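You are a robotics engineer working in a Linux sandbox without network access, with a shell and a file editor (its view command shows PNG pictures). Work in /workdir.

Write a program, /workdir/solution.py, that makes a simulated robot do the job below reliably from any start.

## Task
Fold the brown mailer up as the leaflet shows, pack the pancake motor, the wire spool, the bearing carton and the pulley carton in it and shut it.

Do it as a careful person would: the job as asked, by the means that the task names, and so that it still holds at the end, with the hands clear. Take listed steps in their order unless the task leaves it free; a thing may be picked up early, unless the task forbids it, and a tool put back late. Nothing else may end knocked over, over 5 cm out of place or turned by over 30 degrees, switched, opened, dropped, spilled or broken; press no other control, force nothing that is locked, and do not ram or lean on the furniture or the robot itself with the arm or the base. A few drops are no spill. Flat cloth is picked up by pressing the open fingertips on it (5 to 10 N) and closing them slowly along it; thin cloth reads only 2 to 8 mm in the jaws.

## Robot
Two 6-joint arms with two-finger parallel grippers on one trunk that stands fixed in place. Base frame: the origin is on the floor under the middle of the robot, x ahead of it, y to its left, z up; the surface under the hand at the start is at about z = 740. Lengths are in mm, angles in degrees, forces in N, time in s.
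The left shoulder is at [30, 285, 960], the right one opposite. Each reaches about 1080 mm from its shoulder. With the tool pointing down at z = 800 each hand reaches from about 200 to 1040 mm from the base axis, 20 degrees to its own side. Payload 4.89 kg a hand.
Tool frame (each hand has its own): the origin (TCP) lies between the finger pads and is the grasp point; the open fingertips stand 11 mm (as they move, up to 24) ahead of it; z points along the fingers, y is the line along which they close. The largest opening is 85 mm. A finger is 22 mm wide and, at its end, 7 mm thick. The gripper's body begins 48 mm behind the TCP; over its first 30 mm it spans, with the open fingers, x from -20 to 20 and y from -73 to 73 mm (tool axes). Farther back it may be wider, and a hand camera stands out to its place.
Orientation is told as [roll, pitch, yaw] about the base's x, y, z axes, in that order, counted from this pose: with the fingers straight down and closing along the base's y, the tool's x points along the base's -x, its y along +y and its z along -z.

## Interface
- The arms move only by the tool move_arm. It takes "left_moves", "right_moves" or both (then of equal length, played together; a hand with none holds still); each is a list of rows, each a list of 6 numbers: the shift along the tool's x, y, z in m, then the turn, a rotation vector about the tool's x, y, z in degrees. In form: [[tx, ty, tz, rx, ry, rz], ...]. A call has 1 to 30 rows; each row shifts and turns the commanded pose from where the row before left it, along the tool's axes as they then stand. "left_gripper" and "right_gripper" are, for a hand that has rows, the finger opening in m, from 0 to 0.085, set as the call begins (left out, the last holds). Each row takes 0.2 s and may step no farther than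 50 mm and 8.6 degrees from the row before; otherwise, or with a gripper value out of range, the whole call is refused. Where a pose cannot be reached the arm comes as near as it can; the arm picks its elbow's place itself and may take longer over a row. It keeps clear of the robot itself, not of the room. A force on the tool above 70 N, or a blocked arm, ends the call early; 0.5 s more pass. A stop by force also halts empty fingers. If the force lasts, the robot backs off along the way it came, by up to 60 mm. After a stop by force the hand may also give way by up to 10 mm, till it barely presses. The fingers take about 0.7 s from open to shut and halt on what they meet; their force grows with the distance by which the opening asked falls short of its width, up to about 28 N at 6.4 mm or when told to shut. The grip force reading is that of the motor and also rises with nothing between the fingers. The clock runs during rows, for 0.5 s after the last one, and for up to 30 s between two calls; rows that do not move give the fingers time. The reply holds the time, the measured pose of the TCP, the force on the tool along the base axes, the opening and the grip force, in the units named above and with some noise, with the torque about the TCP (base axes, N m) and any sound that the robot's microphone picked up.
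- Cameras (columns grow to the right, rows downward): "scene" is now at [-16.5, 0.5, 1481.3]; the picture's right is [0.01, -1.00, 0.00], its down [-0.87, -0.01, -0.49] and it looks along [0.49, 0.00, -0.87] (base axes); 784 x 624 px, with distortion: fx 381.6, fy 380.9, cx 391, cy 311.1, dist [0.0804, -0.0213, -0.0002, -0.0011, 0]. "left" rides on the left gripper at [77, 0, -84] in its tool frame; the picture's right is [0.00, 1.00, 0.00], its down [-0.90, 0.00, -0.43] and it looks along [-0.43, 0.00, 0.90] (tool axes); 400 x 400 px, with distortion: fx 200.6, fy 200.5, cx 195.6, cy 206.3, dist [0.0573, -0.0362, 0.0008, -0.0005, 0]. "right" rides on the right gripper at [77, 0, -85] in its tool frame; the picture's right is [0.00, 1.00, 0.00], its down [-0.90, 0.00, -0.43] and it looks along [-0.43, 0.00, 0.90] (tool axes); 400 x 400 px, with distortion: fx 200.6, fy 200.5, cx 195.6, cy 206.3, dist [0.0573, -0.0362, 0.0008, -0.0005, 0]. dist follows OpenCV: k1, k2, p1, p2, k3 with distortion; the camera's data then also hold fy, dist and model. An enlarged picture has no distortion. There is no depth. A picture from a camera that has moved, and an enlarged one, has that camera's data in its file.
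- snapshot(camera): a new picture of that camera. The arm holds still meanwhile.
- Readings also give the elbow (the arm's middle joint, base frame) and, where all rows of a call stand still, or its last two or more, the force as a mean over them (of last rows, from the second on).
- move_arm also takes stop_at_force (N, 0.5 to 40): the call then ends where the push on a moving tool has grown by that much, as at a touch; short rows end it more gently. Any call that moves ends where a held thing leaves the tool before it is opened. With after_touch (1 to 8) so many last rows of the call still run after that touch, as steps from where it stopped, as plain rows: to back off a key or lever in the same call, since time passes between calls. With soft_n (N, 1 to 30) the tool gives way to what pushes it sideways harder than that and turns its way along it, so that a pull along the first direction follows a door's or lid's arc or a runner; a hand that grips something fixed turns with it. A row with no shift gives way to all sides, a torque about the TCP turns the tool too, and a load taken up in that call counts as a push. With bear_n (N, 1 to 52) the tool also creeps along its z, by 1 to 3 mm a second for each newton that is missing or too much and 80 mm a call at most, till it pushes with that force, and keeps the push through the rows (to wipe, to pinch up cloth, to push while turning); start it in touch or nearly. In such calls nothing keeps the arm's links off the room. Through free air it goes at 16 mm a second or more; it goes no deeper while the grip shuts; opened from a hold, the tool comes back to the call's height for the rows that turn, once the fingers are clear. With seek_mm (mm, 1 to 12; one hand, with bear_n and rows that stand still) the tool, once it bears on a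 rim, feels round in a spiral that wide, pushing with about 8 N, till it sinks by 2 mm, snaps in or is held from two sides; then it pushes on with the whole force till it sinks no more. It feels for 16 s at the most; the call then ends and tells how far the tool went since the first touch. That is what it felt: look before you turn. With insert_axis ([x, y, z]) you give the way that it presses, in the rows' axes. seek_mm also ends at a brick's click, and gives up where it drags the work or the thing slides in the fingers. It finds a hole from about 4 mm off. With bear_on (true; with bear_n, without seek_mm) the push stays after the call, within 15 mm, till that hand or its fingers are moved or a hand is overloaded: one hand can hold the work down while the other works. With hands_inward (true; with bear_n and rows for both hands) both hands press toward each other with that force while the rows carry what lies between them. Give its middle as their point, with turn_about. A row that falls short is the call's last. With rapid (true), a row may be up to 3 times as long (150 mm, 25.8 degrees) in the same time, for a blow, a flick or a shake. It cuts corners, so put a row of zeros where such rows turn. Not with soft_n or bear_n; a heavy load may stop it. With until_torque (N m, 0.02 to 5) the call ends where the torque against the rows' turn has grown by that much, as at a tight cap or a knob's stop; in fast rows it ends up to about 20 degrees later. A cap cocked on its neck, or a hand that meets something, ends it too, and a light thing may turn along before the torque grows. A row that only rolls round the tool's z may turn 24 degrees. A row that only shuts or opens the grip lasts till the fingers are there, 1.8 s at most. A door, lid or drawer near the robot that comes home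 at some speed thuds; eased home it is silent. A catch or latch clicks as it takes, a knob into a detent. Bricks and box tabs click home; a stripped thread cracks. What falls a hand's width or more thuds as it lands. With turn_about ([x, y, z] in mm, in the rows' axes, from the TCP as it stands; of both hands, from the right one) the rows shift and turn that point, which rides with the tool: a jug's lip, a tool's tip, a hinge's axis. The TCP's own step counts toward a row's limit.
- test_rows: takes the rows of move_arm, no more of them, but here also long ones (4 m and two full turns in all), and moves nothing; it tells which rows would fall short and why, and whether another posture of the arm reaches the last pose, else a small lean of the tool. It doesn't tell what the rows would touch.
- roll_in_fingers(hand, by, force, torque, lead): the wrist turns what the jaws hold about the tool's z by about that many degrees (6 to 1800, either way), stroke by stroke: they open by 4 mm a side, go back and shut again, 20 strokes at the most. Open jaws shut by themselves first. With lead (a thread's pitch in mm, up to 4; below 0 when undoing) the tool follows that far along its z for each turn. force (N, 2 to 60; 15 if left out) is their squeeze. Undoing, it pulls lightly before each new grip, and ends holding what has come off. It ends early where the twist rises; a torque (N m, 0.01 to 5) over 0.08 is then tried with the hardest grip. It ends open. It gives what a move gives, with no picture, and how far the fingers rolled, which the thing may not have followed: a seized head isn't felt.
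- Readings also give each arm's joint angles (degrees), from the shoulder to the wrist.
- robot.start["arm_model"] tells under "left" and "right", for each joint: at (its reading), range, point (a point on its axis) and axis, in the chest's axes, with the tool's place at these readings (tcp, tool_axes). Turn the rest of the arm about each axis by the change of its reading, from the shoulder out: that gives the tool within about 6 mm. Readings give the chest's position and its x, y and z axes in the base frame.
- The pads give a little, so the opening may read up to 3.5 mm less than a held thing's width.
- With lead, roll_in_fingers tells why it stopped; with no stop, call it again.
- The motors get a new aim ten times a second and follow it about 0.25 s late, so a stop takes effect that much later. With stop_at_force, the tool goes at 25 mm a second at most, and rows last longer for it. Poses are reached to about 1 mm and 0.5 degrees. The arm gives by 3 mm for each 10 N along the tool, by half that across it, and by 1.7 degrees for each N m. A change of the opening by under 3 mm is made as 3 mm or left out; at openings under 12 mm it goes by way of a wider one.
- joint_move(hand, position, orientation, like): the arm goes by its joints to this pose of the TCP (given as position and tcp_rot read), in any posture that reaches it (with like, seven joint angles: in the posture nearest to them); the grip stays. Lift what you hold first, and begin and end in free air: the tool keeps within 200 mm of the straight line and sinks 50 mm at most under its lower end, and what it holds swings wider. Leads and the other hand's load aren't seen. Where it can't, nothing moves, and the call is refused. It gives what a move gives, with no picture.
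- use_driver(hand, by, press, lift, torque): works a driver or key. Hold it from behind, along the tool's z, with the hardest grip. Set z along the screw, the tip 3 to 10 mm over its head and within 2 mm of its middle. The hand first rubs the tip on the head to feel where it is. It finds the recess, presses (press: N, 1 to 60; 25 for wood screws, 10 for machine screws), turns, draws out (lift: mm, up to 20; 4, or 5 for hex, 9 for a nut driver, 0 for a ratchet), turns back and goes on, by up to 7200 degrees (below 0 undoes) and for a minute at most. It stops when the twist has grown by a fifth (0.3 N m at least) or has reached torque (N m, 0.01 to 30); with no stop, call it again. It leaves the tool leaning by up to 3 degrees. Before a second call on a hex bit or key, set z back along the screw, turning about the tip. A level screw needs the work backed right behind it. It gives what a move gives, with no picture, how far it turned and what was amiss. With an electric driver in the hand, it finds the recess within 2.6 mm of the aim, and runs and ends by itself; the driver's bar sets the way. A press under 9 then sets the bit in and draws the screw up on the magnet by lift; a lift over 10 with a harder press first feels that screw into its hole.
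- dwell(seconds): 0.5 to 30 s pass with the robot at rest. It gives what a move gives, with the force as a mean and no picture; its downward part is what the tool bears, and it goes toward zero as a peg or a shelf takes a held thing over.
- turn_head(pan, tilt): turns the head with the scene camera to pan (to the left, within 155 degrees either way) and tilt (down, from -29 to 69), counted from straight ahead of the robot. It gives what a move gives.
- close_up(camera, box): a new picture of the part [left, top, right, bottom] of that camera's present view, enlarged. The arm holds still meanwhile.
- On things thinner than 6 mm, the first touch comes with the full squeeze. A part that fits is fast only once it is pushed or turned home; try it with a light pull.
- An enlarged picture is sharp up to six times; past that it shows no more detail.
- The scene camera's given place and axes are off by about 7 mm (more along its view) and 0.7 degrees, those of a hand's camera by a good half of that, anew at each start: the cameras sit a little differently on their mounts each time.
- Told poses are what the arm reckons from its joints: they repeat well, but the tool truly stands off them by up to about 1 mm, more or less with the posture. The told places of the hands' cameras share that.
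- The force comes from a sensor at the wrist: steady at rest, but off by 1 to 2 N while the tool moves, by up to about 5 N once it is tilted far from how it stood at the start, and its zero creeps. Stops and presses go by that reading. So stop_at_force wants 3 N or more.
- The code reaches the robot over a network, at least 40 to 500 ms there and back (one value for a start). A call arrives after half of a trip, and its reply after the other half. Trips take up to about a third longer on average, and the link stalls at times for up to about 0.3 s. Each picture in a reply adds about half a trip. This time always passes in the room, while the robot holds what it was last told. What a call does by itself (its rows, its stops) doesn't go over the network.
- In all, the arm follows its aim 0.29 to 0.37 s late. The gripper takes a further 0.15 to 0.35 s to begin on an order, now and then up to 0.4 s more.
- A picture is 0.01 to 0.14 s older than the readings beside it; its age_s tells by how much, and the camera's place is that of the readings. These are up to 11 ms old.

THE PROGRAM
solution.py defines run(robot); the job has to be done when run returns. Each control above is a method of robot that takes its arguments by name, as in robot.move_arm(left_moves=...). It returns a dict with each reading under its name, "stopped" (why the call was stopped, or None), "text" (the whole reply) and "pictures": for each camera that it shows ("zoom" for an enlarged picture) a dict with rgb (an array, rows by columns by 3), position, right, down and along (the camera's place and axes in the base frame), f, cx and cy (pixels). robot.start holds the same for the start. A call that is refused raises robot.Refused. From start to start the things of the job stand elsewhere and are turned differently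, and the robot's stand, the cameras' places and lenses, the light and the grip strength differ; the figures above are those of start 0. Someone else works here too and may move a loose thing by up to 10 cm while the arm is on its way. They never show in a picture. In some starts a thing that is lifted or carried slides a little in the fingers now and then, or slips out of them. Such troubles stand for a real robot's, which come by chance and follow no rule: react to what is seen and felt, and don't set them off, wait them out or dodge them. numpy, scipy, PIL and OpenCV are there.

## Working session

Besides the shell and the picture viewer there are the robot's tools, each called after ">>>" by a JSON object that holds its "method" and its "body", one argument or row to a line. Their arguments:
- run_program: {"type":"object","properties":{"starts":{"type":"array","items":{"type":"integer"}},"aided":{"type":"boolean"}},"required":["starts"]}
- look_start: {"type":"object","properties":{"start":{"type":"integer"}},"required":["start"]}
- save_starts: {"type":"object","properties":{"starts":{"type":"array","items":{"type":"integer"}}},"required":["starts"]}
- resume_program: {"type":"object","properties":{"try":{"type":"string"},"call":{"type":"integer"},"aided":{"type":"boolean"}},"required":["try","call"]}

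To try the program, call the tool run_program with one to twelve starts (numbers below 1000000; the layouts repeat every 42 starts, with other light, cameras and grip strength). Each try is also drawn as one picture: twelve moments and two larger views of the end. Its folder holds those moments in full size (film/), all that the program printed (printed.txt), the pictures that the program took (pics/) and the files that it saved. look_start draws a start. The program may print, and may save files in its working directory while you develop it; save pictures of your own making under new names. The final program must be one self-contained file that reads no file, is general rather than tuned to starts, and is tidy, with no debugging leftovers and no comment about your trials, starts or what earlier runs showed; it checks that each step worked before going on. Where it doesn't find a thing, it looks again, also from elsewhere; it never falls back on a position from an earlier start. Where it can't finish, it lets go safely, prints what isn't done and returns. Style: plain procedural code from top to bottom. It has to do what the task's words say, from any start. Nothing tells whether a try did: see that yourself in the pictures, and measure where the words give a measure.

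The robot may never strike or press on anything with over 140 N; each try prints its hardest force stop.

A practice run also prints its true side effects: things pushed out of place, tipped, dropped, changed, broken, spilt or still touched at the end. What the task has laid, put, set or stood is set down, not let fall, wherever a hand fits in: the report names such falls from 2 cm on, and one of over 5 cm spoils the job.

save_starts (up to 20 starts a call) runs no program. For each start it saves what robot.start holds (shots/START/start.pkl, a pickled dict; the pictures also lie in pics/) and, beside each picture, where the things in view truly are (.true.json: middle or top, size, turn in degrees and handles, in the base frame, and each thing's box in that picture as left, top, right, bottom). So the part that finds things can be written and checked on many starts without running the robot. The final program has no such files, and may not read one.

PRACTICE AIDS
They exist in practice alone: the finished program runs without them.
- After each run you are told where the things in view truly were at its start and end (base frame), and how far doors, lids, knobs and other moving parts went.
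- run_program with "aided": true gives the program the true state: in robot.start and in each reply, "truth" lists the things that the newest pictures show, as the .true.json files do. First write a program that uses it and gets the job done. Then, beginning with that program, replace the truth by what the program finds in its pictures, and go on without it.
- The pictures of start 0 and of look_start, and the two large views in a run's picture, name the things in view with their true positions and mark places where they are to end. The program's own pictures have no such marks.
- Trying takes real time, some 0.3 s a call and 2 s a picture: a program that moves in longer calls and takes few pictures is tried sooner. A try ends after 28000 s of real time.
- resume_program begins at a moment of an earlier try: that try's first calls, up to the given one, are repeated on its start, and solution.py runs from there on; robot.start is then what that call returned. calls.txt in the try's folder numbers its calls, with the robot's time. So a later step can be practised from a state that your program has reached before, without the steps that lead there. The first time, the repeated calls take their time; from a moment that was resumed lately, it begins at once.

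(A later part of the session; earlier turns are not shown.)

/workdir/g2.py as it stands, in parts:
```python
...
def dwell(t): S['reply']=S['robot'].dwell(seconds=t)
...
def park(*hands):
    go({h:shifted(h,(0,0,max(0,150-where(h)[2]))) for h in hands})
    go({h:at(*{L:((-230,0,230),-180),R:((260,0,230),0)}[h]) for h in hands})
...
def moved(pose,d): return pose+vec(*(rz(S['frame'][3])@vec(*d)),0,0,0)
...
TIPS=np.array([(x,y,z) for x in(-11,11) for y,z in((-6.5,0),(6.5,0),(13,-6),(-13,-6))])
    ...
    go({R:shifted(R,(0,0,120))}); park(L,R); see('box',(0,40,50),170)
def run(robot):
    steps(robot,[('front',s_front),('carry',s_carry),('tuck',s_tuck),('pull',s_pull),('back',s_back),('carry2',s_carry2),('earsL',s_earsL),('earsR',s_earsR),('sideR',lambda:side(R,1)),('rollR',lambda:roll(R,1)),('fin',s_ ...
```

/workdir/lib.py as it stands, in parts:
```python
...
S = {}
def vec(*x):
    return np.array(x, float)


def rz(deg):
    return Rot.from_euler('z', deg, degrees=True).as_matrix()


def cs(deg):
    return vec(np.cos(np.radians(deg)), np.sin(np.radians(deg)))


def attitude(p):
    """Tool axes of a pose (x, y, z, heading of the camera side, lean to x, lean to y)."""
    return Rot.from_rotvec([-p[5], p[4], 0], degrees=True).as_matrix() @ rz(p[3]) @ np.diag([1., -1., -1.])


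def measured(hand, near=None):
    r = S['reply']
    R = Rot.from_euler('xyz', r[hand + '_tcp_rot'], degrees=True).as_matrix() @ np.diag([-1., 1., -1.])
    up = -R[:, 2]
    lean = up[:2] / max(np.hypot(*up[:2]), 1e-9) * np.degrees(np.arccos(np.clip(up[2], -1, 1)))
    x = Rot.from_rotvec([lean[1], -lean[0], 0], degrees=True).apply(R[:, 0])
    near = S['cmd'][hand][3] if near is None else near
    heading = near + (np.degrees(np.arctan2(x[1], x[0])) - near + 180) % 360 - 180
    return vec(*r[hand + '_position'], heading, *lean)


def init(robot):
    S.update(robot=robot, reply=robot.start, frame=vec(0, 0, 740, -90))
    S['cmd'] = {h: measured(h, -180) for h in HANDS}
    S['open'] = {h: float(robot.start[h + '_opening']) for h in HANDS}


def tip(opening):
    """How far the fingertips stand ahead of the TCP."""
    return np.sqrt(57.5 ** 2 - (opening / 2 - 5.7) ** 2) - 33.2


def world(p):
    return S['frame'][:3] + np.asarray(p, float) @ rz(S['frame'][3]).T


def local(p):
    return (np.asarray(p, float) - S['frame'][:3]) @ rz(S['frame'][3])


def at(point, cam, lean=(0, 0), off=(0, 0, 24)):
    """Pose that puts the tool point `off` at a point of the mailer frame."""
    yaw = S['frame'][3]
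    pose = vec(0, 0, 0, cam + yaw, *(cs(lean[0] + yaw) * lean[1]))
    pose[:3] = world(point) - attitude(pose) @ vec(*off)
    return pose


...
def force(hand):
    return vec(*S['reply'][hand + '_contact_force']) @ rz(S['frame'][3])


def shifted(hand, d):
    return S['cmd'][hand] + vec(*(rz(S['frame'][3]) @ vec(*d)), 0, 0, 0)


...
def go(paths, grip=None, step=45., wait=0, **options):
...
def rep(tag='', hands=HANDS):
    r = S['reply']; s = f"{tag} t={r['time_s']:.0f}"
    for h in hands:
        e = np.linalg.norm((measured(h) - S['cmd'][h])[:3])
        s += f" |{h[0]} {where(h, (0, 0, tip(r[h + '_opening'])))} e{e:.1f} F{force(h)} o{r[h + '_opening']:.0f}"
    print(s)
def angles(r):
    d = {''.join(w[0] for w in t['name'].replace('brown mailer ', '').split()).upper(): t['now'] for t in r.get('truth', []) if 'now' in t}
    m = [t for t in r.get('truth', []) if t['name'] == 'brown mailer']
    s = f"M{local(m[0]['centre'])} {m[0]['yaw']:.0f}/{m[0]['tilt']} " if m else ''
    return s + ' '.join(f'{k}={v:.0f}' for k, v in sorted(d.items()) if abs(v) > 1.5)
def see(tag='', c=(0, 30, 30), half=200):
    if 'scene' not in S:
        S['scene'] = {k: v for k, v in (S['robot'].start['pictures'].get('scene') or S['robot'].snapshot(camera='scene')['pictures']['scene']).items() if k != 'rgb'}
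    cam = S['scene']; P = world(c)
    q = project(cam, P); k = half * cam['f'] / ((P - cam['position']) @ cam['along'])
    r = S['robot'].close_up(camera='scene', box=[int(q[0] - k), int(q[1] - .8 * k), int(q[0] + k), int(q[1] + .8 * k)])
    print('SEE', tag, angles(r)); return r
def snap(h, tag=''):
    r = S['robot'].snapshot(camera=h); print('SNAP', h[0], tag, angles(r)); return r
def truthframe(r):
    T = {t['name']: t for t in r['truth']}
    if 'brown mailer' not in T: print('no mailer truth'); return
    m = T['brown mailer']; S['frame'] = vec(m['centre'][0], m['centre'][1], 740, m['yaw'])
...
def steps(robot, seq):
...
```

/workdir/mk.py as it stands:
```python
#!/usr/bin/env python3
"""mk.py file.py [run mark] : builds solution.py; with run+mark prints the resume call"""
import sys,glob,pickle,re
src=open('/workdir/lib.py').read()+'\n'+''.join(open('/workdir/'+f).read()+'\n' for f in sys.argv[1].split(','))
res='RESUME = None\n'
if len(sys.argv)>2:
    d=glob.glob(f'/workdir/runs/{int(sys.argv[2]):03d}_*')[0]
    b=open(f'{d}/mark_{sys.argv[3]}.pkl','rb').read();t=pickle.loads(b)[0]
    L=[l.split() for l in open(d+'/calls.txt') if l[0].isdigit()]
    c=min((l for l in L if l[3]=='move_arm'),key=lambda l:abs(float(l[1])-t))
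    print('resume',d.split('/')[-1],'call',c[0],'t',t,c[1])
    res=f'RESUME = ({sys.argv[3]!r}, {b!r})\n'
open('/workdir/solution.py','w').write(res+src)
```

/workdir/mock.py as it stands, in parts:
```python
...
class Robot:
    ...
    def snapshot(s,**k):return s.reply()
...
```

>>> {"method": "resume_program", "body": {
  "try": "026_start0",
  "call": 178,
  "aided": true
}}

```text
start 0: the program ran to its end; ended at 355 s after 19 calls; force stops 0; side effects: none; picture: runs/027_start0/film.png
truly, at the start (base frame, mm): brown mailer middle [360.0, 152.0, 741.0], turned -83.0 degrees; pancake motor middle [409.0, -132.0, 764.0], turned -97.0 degrees; brown mailer inside top [364.0, 153.0, 743.0], turned -83.0 degrees; wire spool middle [400.0, -207.0, 758.0], turned -97.0 degrees; bearing carton middle [326.0, -122.0, 758.0], turned -97.0 degrees; pulley carton middle [317.0, -197.0, 759.0], turned -97.0 degrees; mailer leaflet middle [758.0, 172.0, 873.0], turned -88.0 degrees; brown mailer tuck flap middle [607.0, 184.0, 741.0], turned to -0.0 degrees (shut 90.0, open 0.0); brown mailer lid middle [528.0, 174.0, 741.0], turned to -0.0 degrees (shut 90.0, open 0.0); brown mailer right lid wing middle [542.0, 71.0, 741.0], turned to 0.0 degrees (shut 90.0, open 0.0); brown mailer left lid wing middle [516.0, 276.0, 741.0], turned to 0.0 degrees (shut 90.0, open 0.0); brown mailer back wall middle [445.0, 163.0, 741.0], turned to -0.0 degrees (shut 90.0, open 0.0); brown mailer right back ear middle [458.0, 49.0, 741.0], turned to 0.0 degrees (shut 90.0, open 0.0); brown mailer left back ear middle [429.0, 277.0, 741.0], turned to 0.0 degrees (shut 90.0, open 0.0); brown mailer right outer wall middle [375.0, 31.0, 741.0], turned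 to -0.0 degrees (shut 90.0, open 0.0); brown mailer left outer wall middle [344.0, 274.0, 741.0], turned to -0.0 degrees (shut 90.0, open 0.0)
truly, at the end (base frame, mm): brown mailer middle [458.0, 208.0, 742.0], turned -90.0 degrees; pancake motor middle [409.0, -132.0, 764.0], turned -97.0 degrees; brown mailer inside top [462.0, 208.0, 743.0], turned -90.0 degrees; wire spool middle [400.0, -207.0, 758.0], turned -97.0 degrees; bearing carton middle [326.0, -122.0, 758.0], turned -97.0 degrees; pulley carton middle [317.0, -197.0, 759.0], turned -97.0 degrees; brown mailer left lid wing middle [536.0, 311.0, 851.0], turned to 0.2 degrees (shut 90.0, open 0.0); brown mailer right lid wing middle [535.0, 105.0, 852.0], turned to 1.2 degrees (shut 90.0, open 0.0); brown mailer left wall top middle [458.0, 299.0, 799.0], turned to 94.9 degrees (shut 90.0, open 0.0); brown mailer right wall top middle [458.0, 118.0, 799.0], turned to 92.6 degrees (shut 90.0, open 0.0); brown mailer left outer wall middle [458.0, 302.0, 771.0], turned to 89.6 degrees (shut 90.0, open 0.0); brown mailer tuck flap middle [563.0, 208.0, 926.0], turned to 4.8 degrees (shut 90.0, open 0.0); brown mailer left inner wall middle [458.0, 295.0, 770.0], turned to 85.5 degrees (shut 90.0, open 0.0); brown mailer left front ear middle [426.0, 299.0, 769.0], turned to 89.5 degrees (shut 90.0, open 0.0); brown mailer right outer wall middle [458.0, 115.0, 771.0], turned to 89.5 degrees (shut 90.0, open 0.0); brown mailer lid middle [536.0, 208.0, 851.0], turned to -20.8 degrees (shut 90.0, open 0.0)
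truly, parts that move: brown mailer tuck flap turns from 90 (shut) to 0 (open) degrees: -0 at the start, -0 to 4.8 on the way, 4.8 at the end; brown mailer lid turns from 90 (shut) to 0 (open) degrees: -0 at the start, -20.8 to -0 on the way, -20.8 at the end; brown mailer right lid wing turns from 90 (shut) to 0 (open) degrees: 0 at the start, 0 to 1.2 on the way, 1.2 at the end; brown mailer left lid wing turns from 90 (shut) to 0 (open) degrees: 0 at the start, 0 to 0.2 on the way, 0.2 at the end; brown mailer back wall turns from 90 (shut) to 0 (open) degrees: -0 at the start, -0 to 89.2 on the way, 89.2 at the end; brown mailer right back ear turns from 90 (shut) to 0 (open) degrees: 0 at the start, 0 to 0 on the way, 0 at the end; brown mailer left back ear turns from 90 (shut) to 0 (open) degrees: 0 at the start, 0 to 90.1 on the way, 90 at the end; brown mailer right outer wall turns from 90 (shut) to 0 (open) degrees: -0 at the start, -0 to 89.5 on the way, 89.5 at the end
== rollL
 t=331 |l [-84.6  -0.4  62.6] e0.8 F[-2.1  1.1  1.6] o40
SNAP l  M[-1.  2.  1.] -90/0 BW=88 FW=88 LFE=91 LIW=12 LOW=90 LWT=38 RIW=87 ROW=90 RWT=93
M[-1.  2.  1.] -90/0 BW=88 FW=88 LFE=91 LIW=21 LOW=90 LWT=71 RIW=87 ROW=90 RWT=93 t=334 |l [-76.3  -0.7  52.7] e0.8 F[-6.  -0.6  1. ] o41
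M[-1.  2.  1.] -90/0 BW=88 FW=88 LFE=91 LIW=29 LOW=90 LWT=99 RIW=87 ROW=90 RWT=93 t=335 |l [-75.1  -0.4  32.8] e2.7 F[-4.3  0.5  6.1] o41
M[-1.  2.  1.] -90/0 BW=88 FW=88 LFE=90 LIW=54 LOW=90 LWT=99 RIW=87 ROW=90 RWT=93 t=337 |l [-81.4  -0.6  18.4] e2.3 F[-4.9 -0.2  6. ] o29
M[-1.  1.  2.] -90/0 BW=88 FW=88 LFE=90 LIW=110 LOW=90 LWT=70 RIW=87 ROW=90 RWT=93 t=339 |l [-91.6  -0.9  22.6] e2.0 F[-3.2 -0.2 -5.7] o9
   !! 346.9 ['heard: click, click']
M[-2.  2.  1.] -90/0 BW=89 FW=89 LFE=90 LIW=86 LOW=90 LWT=95 RIW=87 ROW=90 RWT=93 t=347 |l [-87.2  -0.7  59.9] e11.0 F[ 1.4 -6.  28.2] o0
SNAP l  M[-2.  2.  1.] -90/0 BW=89 FW=89 L=-21 LIW=86 LOW=90 LWT=95 RIW=87 ROW=90 RWT=93
== fin2
SEE box M[-1.  1.  2.] -90/0 L=-21 LFE=90 LIW=86 LOW=90 LWT=95 ROW=90 RWT=93 TF=5
```

```bash
cd /workdir
ls runs/027_start0/pics runs/027_start0/film; tail -3 runs/027_start0/calls.txt; python3 - <<'E'
from PIL import Image
import glob
f=sorted(glob.glob('/workdir/runs/027_start0/pics/*zoom.png'))[-1]
Image.open(f).convert('RGB').save('/workdir/tmp/s.png')
E
```

```text
runs/027_start0/film:
00_287s.png
01_287s.png
02_302s.png
03_302s.png
04_302s.png
05_319s.png
06_319s.png
07_337s.png
08_337s.png
09_337s.png
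10_355s.png
11_355s.png

runs/027_start0/pics:
226_left.json
226_left.png
237_left.json
237_left.png
242_zoom.json
242_zoom.png
195 351.8 s move_arm
196 355.0 s move_arm
197 355.1 s close_up
```

View /workdir/tmp/s.png

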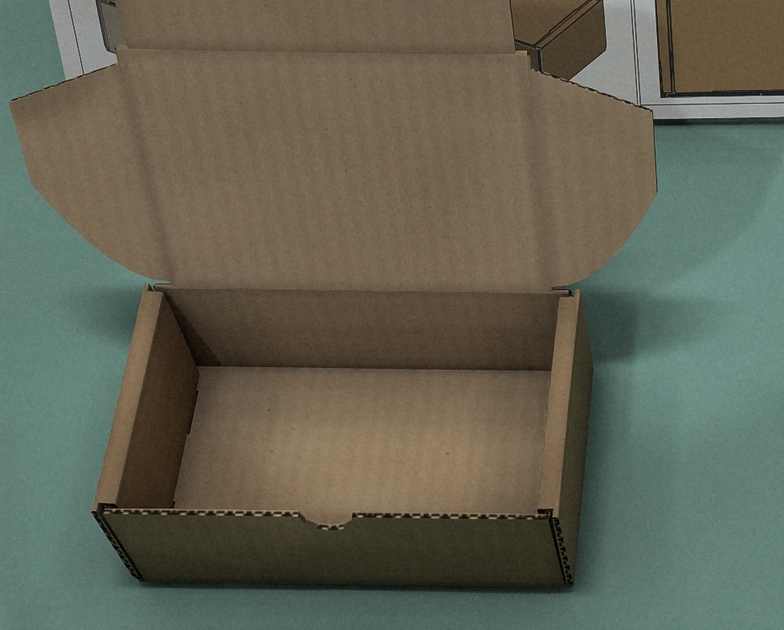

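```bash
cd /workdir
python3 - <<'E'
import json
for t in json.load(open('shots/0/pics/000_scene.true.json'))['things']:
    if not t['name'].startswith('brown mailer ') or 'inside' in t['name']: print({k:v for k,v in t.items()})
from PIL import Image
import glob
ims=[Image.open(f'shots/{n}/pics/000_right.png').convert('RGB') for n in (0,1,2)]
W=Image.new('RGB',(1200,400))
for i,m in enumerate(ims): W.paste(m,(400*i,0))
W.save('tmp/s.png')
E
```

```text
{'name': 'brown mailer', 'centre': [360.0, 152.0, 741.0], 'size': [186.0, 113.0, 3.0], 'yaw': -83.0, 'tilt': 0, 'foot_top_z': [740.0, 743.0], 'box': [272, 301, 362, 357]}
{'name': 'pancake motor', 'centre': [409.0, -132.0, 764.0], 'size': [42.0, 42.0, 30.0], 'yaw': -97.0, 'tilt': 0, 'foot_top_z': [749.0, 779.0], 'box': [436, 295, 457, 317]}
{'name': 'brown mailer inside', 'top': [364.0, 153.0, 743.0], 'size': [142.0, 86.0], 'yaw': -83.0}
{'name': 'wire spool', 'centre': [400.0, -207.0, 758.0], 'size': [44.0, 44.0, 18.0], 'yaw': -97.0, 'tilt': 0, 'foot_top_z': [749.0, 767.0], 'box': [470, 299, 492, 320]}
{'name': 'bearing carton', 'centre': [326.0, -122.0, 758.0], 'size': [46.0, 30.0, 18.0], 'yaw': -97.0, 'tilt': 0, 'foot_top_z': [749.0, 767.0], 'box': [432, 330, 455, 350]}
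{'name': 'pulley carton', 'centre': [317.0, -197.0, 759.0], 'size': [42.0, 28.0, 20.0], 'yaw': -97.0, 'tilt': 0, 'foot_top_z': [749.0, 769.0], 'box': [469, 335, 491, 353]}
{'name': 'mailer leaflet', 'centre': [758.0, 172.0, 873.0], 'size': [420.0, 193.0, 265.0], 'yaw': -88.0, 'tilt': 0, 'foot_top_z': [740.0, 1005.0], 'box': [203, 77, 406, 224]}
```

View /workdir/tmp/s.png

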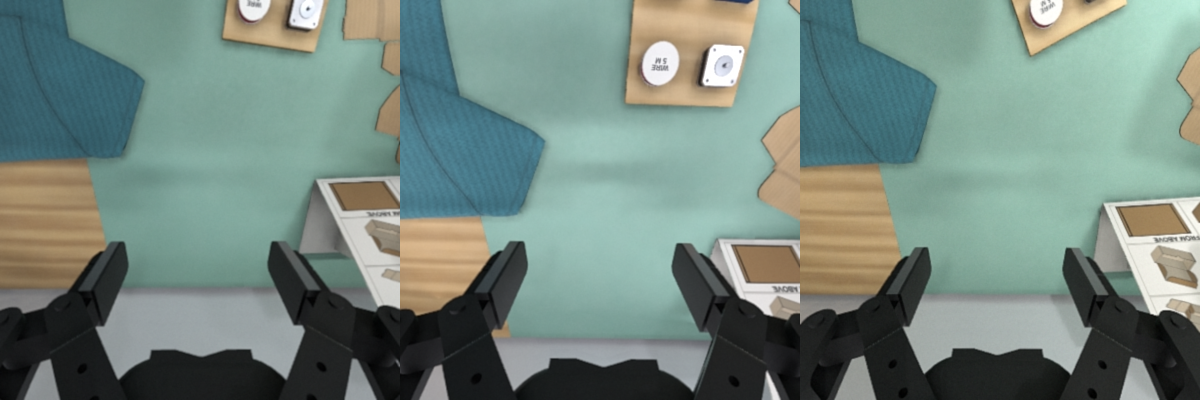

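```bash
cd /workdir && cat > h1.py <<'E'
ITEMS=[('wire spool',(2,24),-90,44,18,6,16),('bearing carton',(2,-21),-90,46,18,6,0),('pancake motor',(-49,0),0,42,30,11,0),('pulley carton',(50,0),0,28,20,7,0)]
def s_pack():
    box=S['frame'].copy()
    go({R:vec(400,-170,950,-180,0,0)},{R:85})
    r=snap(R); T={t['name']:t for t in r['truth']}
    for name,place,cam,width,height,depth,lean in ITEMS:
        t=T[name]; o=width+24
        S['frame']=vec(*t['centre'][:2],749,t['yaw'])
        G=lambda p,w:at((*p,w),cam,(-90,lean),(0,0,tip(width)))
        go({R:G((0,0),70)},{R:o}); S['robot'].snapshot(camera=R); zero=force(R)
        go({R:G((0,0),depth)},step=25); go({},{R:width-8},wait=2); rep(name,[R])
        go({R:G((0,0),85)}); print(' weight',force(R)-zero)
        S['frame']=box.copy()
        go({R:[G((190,-20),100),G(place,85)]}); S['robot'].snapshot(camera=R); zero=force(R)
        go({R:G(place,12+depth)},step=20); go({R:G(place,2.5+depth)},step=4); print(' down',force(R)-zero)
        go({},{R:width+5},wait=2); go({R:G(place,110)},step=25)
        r=snap(R); print([(x['name'][:5],local(x['centre'])) for x in r['truth'] if x['name'] in [i[0] for i in ITEMS]])
        go({R:G((190,-20),120)})
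    park(R); truthframe(see('packed',(0,40,50),170))
def run(robot):
    steps(robot,[('pack',s_pack),('packed',lambda:0)])
E
sed -i "s/^def run(robot):/def run0(robot):/" g2.py
python3 - <<'E'
import pickle,numpy as np
d='/workdir/runs/027_start0/'
t,st=pickle.load(open(d+'mark_fin2.pkl','rb'))
exec(open('/workdir/lib.py').read()); S.update(st)
S['frame']=vec(458,208,740,-90)
old=st['frame'].copy(); S['frame']=old
st['cmd']={'left':at((-230,0,230),-180),'right':at((260,0,230),0)}; st['frame']=vec(458,208,740,-90)
pickle.dump((355.0,st),open(d+'mark_pack.pkl','wb'))
E
./mk.py g2.py,h1.py 27 pack
```

```text
resume 027_start0 call 196 t 355.0 355.0
```

>>> {"method": "resume_program", "body": {
  "try": "027_start0",
  "call": 196,
  "aided": true
}}

```text
start 0: the program ran to its end; ended at 443 s after 59 calls; force stops 0; side effects: none; picture: runs/028_start0/film.png
truly, at the start (base frame, mm): brown mailer middle [360.0, 152.0, 741.0], turned -83.0 degrees; pancake motor middle [409.0, -132.0, 764.0], turned -97.0 degrees; brown mailer inside top [364.0, 153.0, 743.0], turned -83.0 degrees; wire spool middle [400.0, -207.0, 758.0], turned -97.0 degrees; bearing carton middle [326.0, -122.0, 758.0], turned -97.0 degrees; pulley carton middle [317.0, -197.0, 759.0], turned -97.0 degrees; mailer leaflet middle [758.0, 172.0, 873.0], turned -88.0 degrees; brown mailer tuck flap middle [607.0, 184.0, 741.0], turned to -0.0 degrees (shut 90.0, open 0.0); brown mailer lid middle [528.0, 174.0, 741.0], turned to -0.0 degrees (shut 90.0, open 0.0); brown mailer right lid wing middle [542.0, 71.0, 741.0], turned to 0.0 degrees (shut 90.0, open 0.0); brown mailer left lid wing middle [516.0, 276.0, 741.0], turned to 0.0 degrees (shut 90.0, open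 0.0); brown mailer back wall middle [445.0, 163.0, 741.0], turned to -0.0 degrees (shut 90.0, open 0.0); brown mailer right back ear middle [458.0, 49.0, 741.0], turned to 0.0 degrees (shut 90.0, open 0.0); brown mailer left back ear middle [429.0, 277.0, 741.0], turned to 0.0 degrees (shut 90.0, open 0.0); brown mailer right outer wall middle [375.0, 31.0, 741.0], turned to -0.0 degrees (shut 90.0, open 0.0); brown mailer left outer wall middle [344.0, 274.0, 741.0], turned to -0.0 degrees (shut 90.0, open 0.0)
truly, at the end (base frame, mm): brown mailer middle [458.0, 208.0, 741.0], turned -90.0 degrees; pancake motor middle [457.0, 258.0, 758.0], turned -90.0 degrees; brown mailer inside top [462.0, 208.0, 743.0], turned -90.0 degrees; wire spool middle [482.0, 208.0, 752.0], turned -90.0 degrees; bearing carton middle [435.0, 207.0, 752.0], turned -90.0 degrees; pulley carton middle [458.0, 158.0, 753.0], turned -90.0 degrees; brown mailer left lid wing middle [536.0, 312.0, 851.0], turned to 0.2 degrees (shut 90.0, open 0.0); brown mailer right lid wing middle [535.0, 105.0, 852.0], turned to 1.2 degrees (shut 90.0, open 0.0); brown mailer left wall top middle [458.0, 299.0, 799.0], turned to 93.6 degrees (shut 90.0, open 0.0); brown mailer right wall top middle [458.0, 118.0, 799.0], turned to 92.6 degrees (shut 90.0, open 0.0); brown mailer left outer wall middle [458.0, 302.0, 771.0], turned to 89.5 degrees (shut 90.0, open 0.0); brown mailer tuck flap middle [563.0, 208.0, 926.0], turned to 4.8 degrees (shut 90.0, open 0.0); brown mailer left inner wall middle [458.0, 295.0, 771.0], turned to 85.7 degrees (shut 90.0, open 0.0); brown mailer left front ear middle [427.0, 299.0, 769.0], turned to 89.5 degrees (shut 90.0, open 0.0); brown mailer right outer wall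 middle [458.0, 115.0, 771.0], turned to 89.5 degrees (shut 90.0, open 0.0); brown mailer right inner wall middle [458.0, 122.0, 771.0], turned to 86.7 degrees (shut 90.0, open 0.0)
truly, parts that move: brown mailer tuck flap turns from 90 (shut) to 0 (open) degrees: -0 at the start, -0 to 4.8 on the way, 4.8 at the end; brown mailer lid turns from 90 (shut) to 0 (open) degrees: -0 at the start, -20.8 to -0 on the way, -20.8 at the end; brown mailer right lid wing turns from 90 (shut) to 0 (open) degrees: 0 at the start, 0 to 1.2 on the way, 1.2 at the end; brown mailer left lid wing turns from 90 (shut) to 0 (open) degrees: 0 at the start, 0 to 0.2 on the way, 0.2 at the end; brown mailer back wall turns from 90 (shut) to 0 (open) degrees: -0 at the start, -0 to 89.3 on the way, 89.3 at the end; brown mailer right back ear turns from 90 (shut) to 0 (open) degrees: 0 at the start, 0 to 0 on the way, 0 at the end; brown mailer left back ear turns from 90 (shut) to 0 (open) degrees: 0 at the start, 0 to 90.1 on the way, 89.5 at the end; brown mailer right outer wall turns from 90 (shut) to 0 (open) degrees: -0 at the start, -0 to 89.5 on the way, 89.5 at the end
== pack
SNAP r  M[0. 0. 2.] -90/0 L=-21 LBE=90 LFE=90 LIW=86 LOW=90 LWT=95 TF=5
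wire spool t=366 |r [-0.6  0.4  6.1] e0.7 F[ 0.7 -0.1  0.4] o44
 weight [-0.7 -1.1 -1. ]
 down [-1.4  0.5  3.1]
SNAP r  M[0. 0. 1.] -90/0 BW=89 FW=89 L=-21 LIW=86 LWT=94 RIW=87 RWT=93 TF=5
[('panca', array([340., -49.,  24.])), ('wire ', array([ 0., 24., 12.])), ('beari', array([ 330., -132.,   18.])), ('pulle', array([ 405., -141.,   19.]))]
bearing carton t=386 |r [-1.4  0.7  6.5] e1.6 F[-0.2 -0.6  0.9] o46
 weight [-0.1 -0.6  0.7]
 down [ 0.5 -0.2  4.9]
SNAP r  M[0. 0. 1.] -90/0 BW=89 FW=89 L=-21 LFE=90 LIW=86 LWT=94 RIW=87 ROW=90 RWT=93 TF=5
[('panca', array([340., -49.,  24.])), ('wire ', array([ 0., 24., 12.])), ('beari', array([  1., -23.,  12.])), ('pulle', array([ 405., -141.,   19.]))]
pancake motor t=407 |r [-0.3 -0.2 10.7] e0.6 F[-0.8 -0.7  0. ] o42
 weight [ 0.4  0.3 -1.7]
 down [ 0.4 -1.7  4.9]
SNAP r  M[0. 0. 1.] -90/0 BW=89 FW=89 L=-21 LBE=90 LFE=90 LIW=86 LOW=90 LWT=94 TF=5
[('panca', array([-50.,  -1.,  18.])), ('wire ', array([ 0., 24., 12.])), ('beari', array([  1., -23.,  12.])), ('pulle', array([ 405., -141.,   19.]))]
pulley carton t=427 |r [-0.8 -0.2  6.2] e1.2 F[-0.8 -0.3  0.9] o28
 weight [ 0.2 -0.9  0.6]
 down [-0.1 -0.3  3.6]
SNAP r  M[0. 0. 1.] -90/0 BW=89 FW=89 L=-21 LIW=86 LWT=94 RIW=87 ROW=90 RWT=93 TF=5
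[('panca', array([-50.,  -1.,  18.])), ('wire ', array([ 0., 24., 12.])), ('beari', array([  1., -23.,  12.])), ('pulle', array([50., -0., 13.]))]
SEE packed M[0. 0. 1.] -90/0 LBE=90 LFE=90 LIW=86 LOW=90 LWT=94 ROW=90 RWT=93 TF=5
== packed
```

```bash
cd /workdir && python3 - <<'E'
s=open('lib.py').read()
i=s.index('def measured('); j=s.index('def init(')
s=s[:i]+'''def as_pose(position, R, near):
    """The pose with these tool axes whose heading lies nearest to `near`."""
    up = -R[:, 2]
    lean = up[:2] / max(np.hypot(*up[:2]), 1e-9) * np.degrees(np.arccos(np.clip(up[2], -1, 1)))
    x = Rot.from_rotvec([lean[1], -lean[0], 0], degrees=True).apply(R[:, 0])
    return vec(*position, near + (np.degrees(np.arctan2(x[1], x[0])) - near + 180) % 360 - 180, *lean)


def measured(hand, near=None):
    r = S['reply']
    R = Rot.from_euler('xyz', r[hand + '_tcp_rot'], degrees=True).as_matrix() @ np.diag([-1., 1., -1.])
    return as_pose(r[hand + '_position'], R, S['cmd'][hand][3] if near is None else near)


'''+s[j:]
open('lib.py','w').write(s)
E
cat > h2.py <<'E'
def lidp(u,l,n,a):
    c,s=cs(a); return vec(u,56.5-l*c-n*s,59.5+l*s-n*c)
def tilted(point,cam,lean,tilt,off=(0,0,24)):
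    """like at(), then tipped toward the robot by tilt about the u axis through the point"""
    p=at(point,cam,lean,off); Rm=Rot.from_rotvec(rz(S['frame'][3])[:,0]*tilt,degrees=True).as_matrix()@attitude(p)
    return as_pose(world(point)-Rm@vec(*off),Rm,p[3])
def tuckgrip(hand,a,tau,d,u):
    su=1 if hand==R else -1; t=90-a+tau
    return tilted(lidp(u,109.5,0,a)+d*vec(0,-cs(t)[1],cs(t)[0]),-90+90*su,(90-90*su,22),t)
def holdlid(hand,u):
    go({hand:[tuckgrip(hand,111,5,110,u),tuckgrip(hand,111,5,75,u)]},{hand:70})
    go({hand:tuckgrip(hand,111,5,14,u)},step=25); go({},{hand:0},wait=3); zero=force(hand)
    go({hand:tuckgrip(hand,107,2,10,u)},step=3); rep('lidhold',[hand]); print(force(hand)-zero)
def wing(hand,su,top=166):
    cam=-90; lean=(90-90*su,68); a=107
    Rm=rz(-S['frame'][3])@attitude(tilted((0,0,0),cam,lean,90-a))
    def P(e,back=0):
        d=lidp(su*cs(e)[0],0,cs(e)[1],a)-lidp(0,0,0,a); n=lidp(-su*cs(e)[1],0,cs(e)[0],a)-lidp(0,0,0,a)
        h=(TIPS@Rm.T@n).max()
        return tilted(lidp(su*82,60,0,a)+36*d-(1.5+h)*n,cam,lean,90-a,(0,0,24+back))
    go({hand:[P(-20,90),P(-20)]},{hand:0})
    for e0,e1 in ((-8,60),(72,120),(132,top)):
        go({hand:[P(e) for e in np.linspace(e0,e1,5)]},step=12); rep(angles(S['reply']))
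    snap(hand); dwell(5)
    go({hand:[P(e) for e in (140,115,90,75)]+[P(75,90)]},step=25); snap(hand)
def s_wingR():
    go({L:at((-60,90,320),-180,(180,22)),R:at((250,90,190),-90,(0,55))})
    holdlid(L,45); snap(L); wing(R,1)
    go({},{L:60},wait=2); go({L:tuckgrip(L,111,5,110,45)})
def s_wingL():
    go({L:at((-250,90,210),-90,(180,55)),R:at((150,100,300),0,(0,22))})
    holdlid(R,-45); snap(R); wing(L,-1)
def holdwall(hand,su,newton=30):
    cam=-90+90*su; lean=(90-90*su,26); p=vec(su*97.8,-15,58.8)
    go({hand:[at(p+(su*30,0,70),cam,lean),at(p+(0,0,6),cam,lean)]},{hand:0}); zero=force(hand)
    c,s=cs(lean[1]); d=-vec(*(cs(lean[0])*s*c*.13),.3*c*c+.17*s*s)
    go({hand:at(p+d*newton,cam,lean)},step=4); rep('wall',[hand])
def s_tuckfold():
    holdwall(L,-1)
    go({R:[tuckgrip(R,a,t,14,-45) for a,t in ((112,10),(122,30),(130,55),(134,80),(134,100),(134,116))]},step=12); rep(); snap(R); dwell(4)
    go({R:[tuckgrip(R,a,t,14,-45) for a,t in ((128,90),(118,64))]},step=15)
    go({},{R:30},wait=2); go({R:tuckgrip(R,118,64,85,-45)}); snap(R)
def s_lid():
    go({R:[at((30,20,290),0,(0,15)),at((20,150,230),0,(60,15))]},{R:0})
    A=lambda a,l=92:at(lidp(0,l,-1.5,a),0,(90,np.interp(a,(40,120),(0,40))),(0,-6.5*np.sign(cs(-90)@cs(90)),24))
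    go({R:[A(130)]+[A(a) for a in (115,100,88,80)]},step=20); rep(); snap(R)
    go({R:[A(a) for a in (72,64,56)]},step=8); rep(angles(S['reply']))
    go({R:[A(a) for a in (48,40,30,22)]},step=15); rep(); snap(R); dwell(3)
    go({R:[A(35),A(50),A(65),moved(A(65),(0,15,50))]},step=25); snap(R); see('lid',(0,20,70),170)
def vblock(a,tau,up=0,o=52,d=30):
    g=np.degrees(np.arcsin(d*cs(tau)[1]/o)); t=90-a+tau
    front=lidp(0,109.5,0,a)+d*vec(0,-cs(t)[1],cs(t)[0])+1.5*vec(0,cs(t)[0],cs(t)[1])
    return tilted(front,0,(0,0),g-a,(0,o/2*np.sign(cs(-90)@cs(-90)),tip(o)+up))
def s_tuckin():
    go({R:vblock(55,60,45)},{R:52},wait=1)
    for path in ([vblock(55,60),vblock(46,62),vblock(40,70)],[vblock(38,85),vblock(36,100)],[vblock(35,118),vblock(32,120)],[vblock(26,118),vblock(20,114),vblock(15,108)]):
        go({R:path},step=7); rep(); snap(R)
    F=lambda v,w:at((0,v,w),0,(0,0),(0,-26*np.sign(cs(-90)@cs(-90)),tip(52)))
    go({R:[F(-12,74),F(-20,66),F(-22,58)]},step=5); rep(); snap(R)
    go({R:shifted(R,(0,0,40))}); snap(R)
    go({R:at((0,-40,90),0)},{R:0},wait=2); go({R:at((0,-40,54),0)},step=5); rep(); snap(R); dwell(5)
    go({R:shifted(R,(0,0,90))}); snap(R); go({L:shifted(L,(-10,0,60))}); park(L,R); see('shut',(0,0,50),140); dwell(10); see('shut',(0,0,50),140)
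def run(robot):
    steps(robot,[('packed',s_wingR),('wingL',s_wingL),('tuckfold',s_tuckfold),('lid',s_lid),('tuckin',s_tuckin),('end',lambda:0)])
E
cat > tmp/mocksetup.py <<'E'
def run(robot):
    def setup():
        S['frame']=vec(458,208,740,-90); go({L:at((-230,0,230),-180),R:at((260,0,230),0)})
    steps(robot,[('s',setup),('packed',s_wingR),('wingL',s_wingL),('tuckfold',s_tuckfold),('lid',s_lid),('tuckin',s_tuckin),('end',lambda:0)])
E
./mk.py g2.py,h2.py,tmp/mocksetup.py && python3 mock.py | grep -vE "^\[|^$"
```

```text
== s
== packed
== wingL
== tuckfold
== lid
   MOCK call 36 t 84 {'right reach': 1, 'right fast': 38, 'right j2': -48}
   MOCK call 37 t 86 {'right j2': -66}
   MOCK call 38 t 88 {'right j1': 114, 'right j2': -78, 'right table': -15}
   MOCK call 39 t 93 {'right j1': 110, 'right j2': -52, 'right table': 2}
== tuckin
   MOCK call 41 t 96 {'right j2': -49}
   MOCK call 42 t 99 {'right j2': -74, 'right j1': 111, 'right table': 9}
   MOCK call 43 t 101 {'right j1': 114, 'right j2': -77, 'right table': -13}
   MOCK call 44 t 102 {'right j1': 115, 'right j2': -76, 'right table': -16}
   MOCK call 45 t 104 {'right j1': 125, 'right j2': -88, 'right table': -81}
   MOCK call 46 t 106 {'right j1': 120, 'right j2': -83, 'right table': -51}
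   MOCK call 47 t 107 {'right j1': 115, 'right j2': -81, 'right table': -22}
   MOCK call 48 t 109 {'right j1': 116, 'right j2': -80, 'right table': -24}
   MOCK call 49 t 111 {'right j1': 120, 'right j2': -82, 'right table': -50}
   MOCK call 50 t 117 {'right j1': 109, 'right j2': -77, 'right table': -17}
   MOCK call 52 t 120 {'right j1': 109, 'right j2': -77}
   MOCK call 53 t 122 {'right j1': 108, 'right j2': -103}
== end
total time 133 calls 54
```

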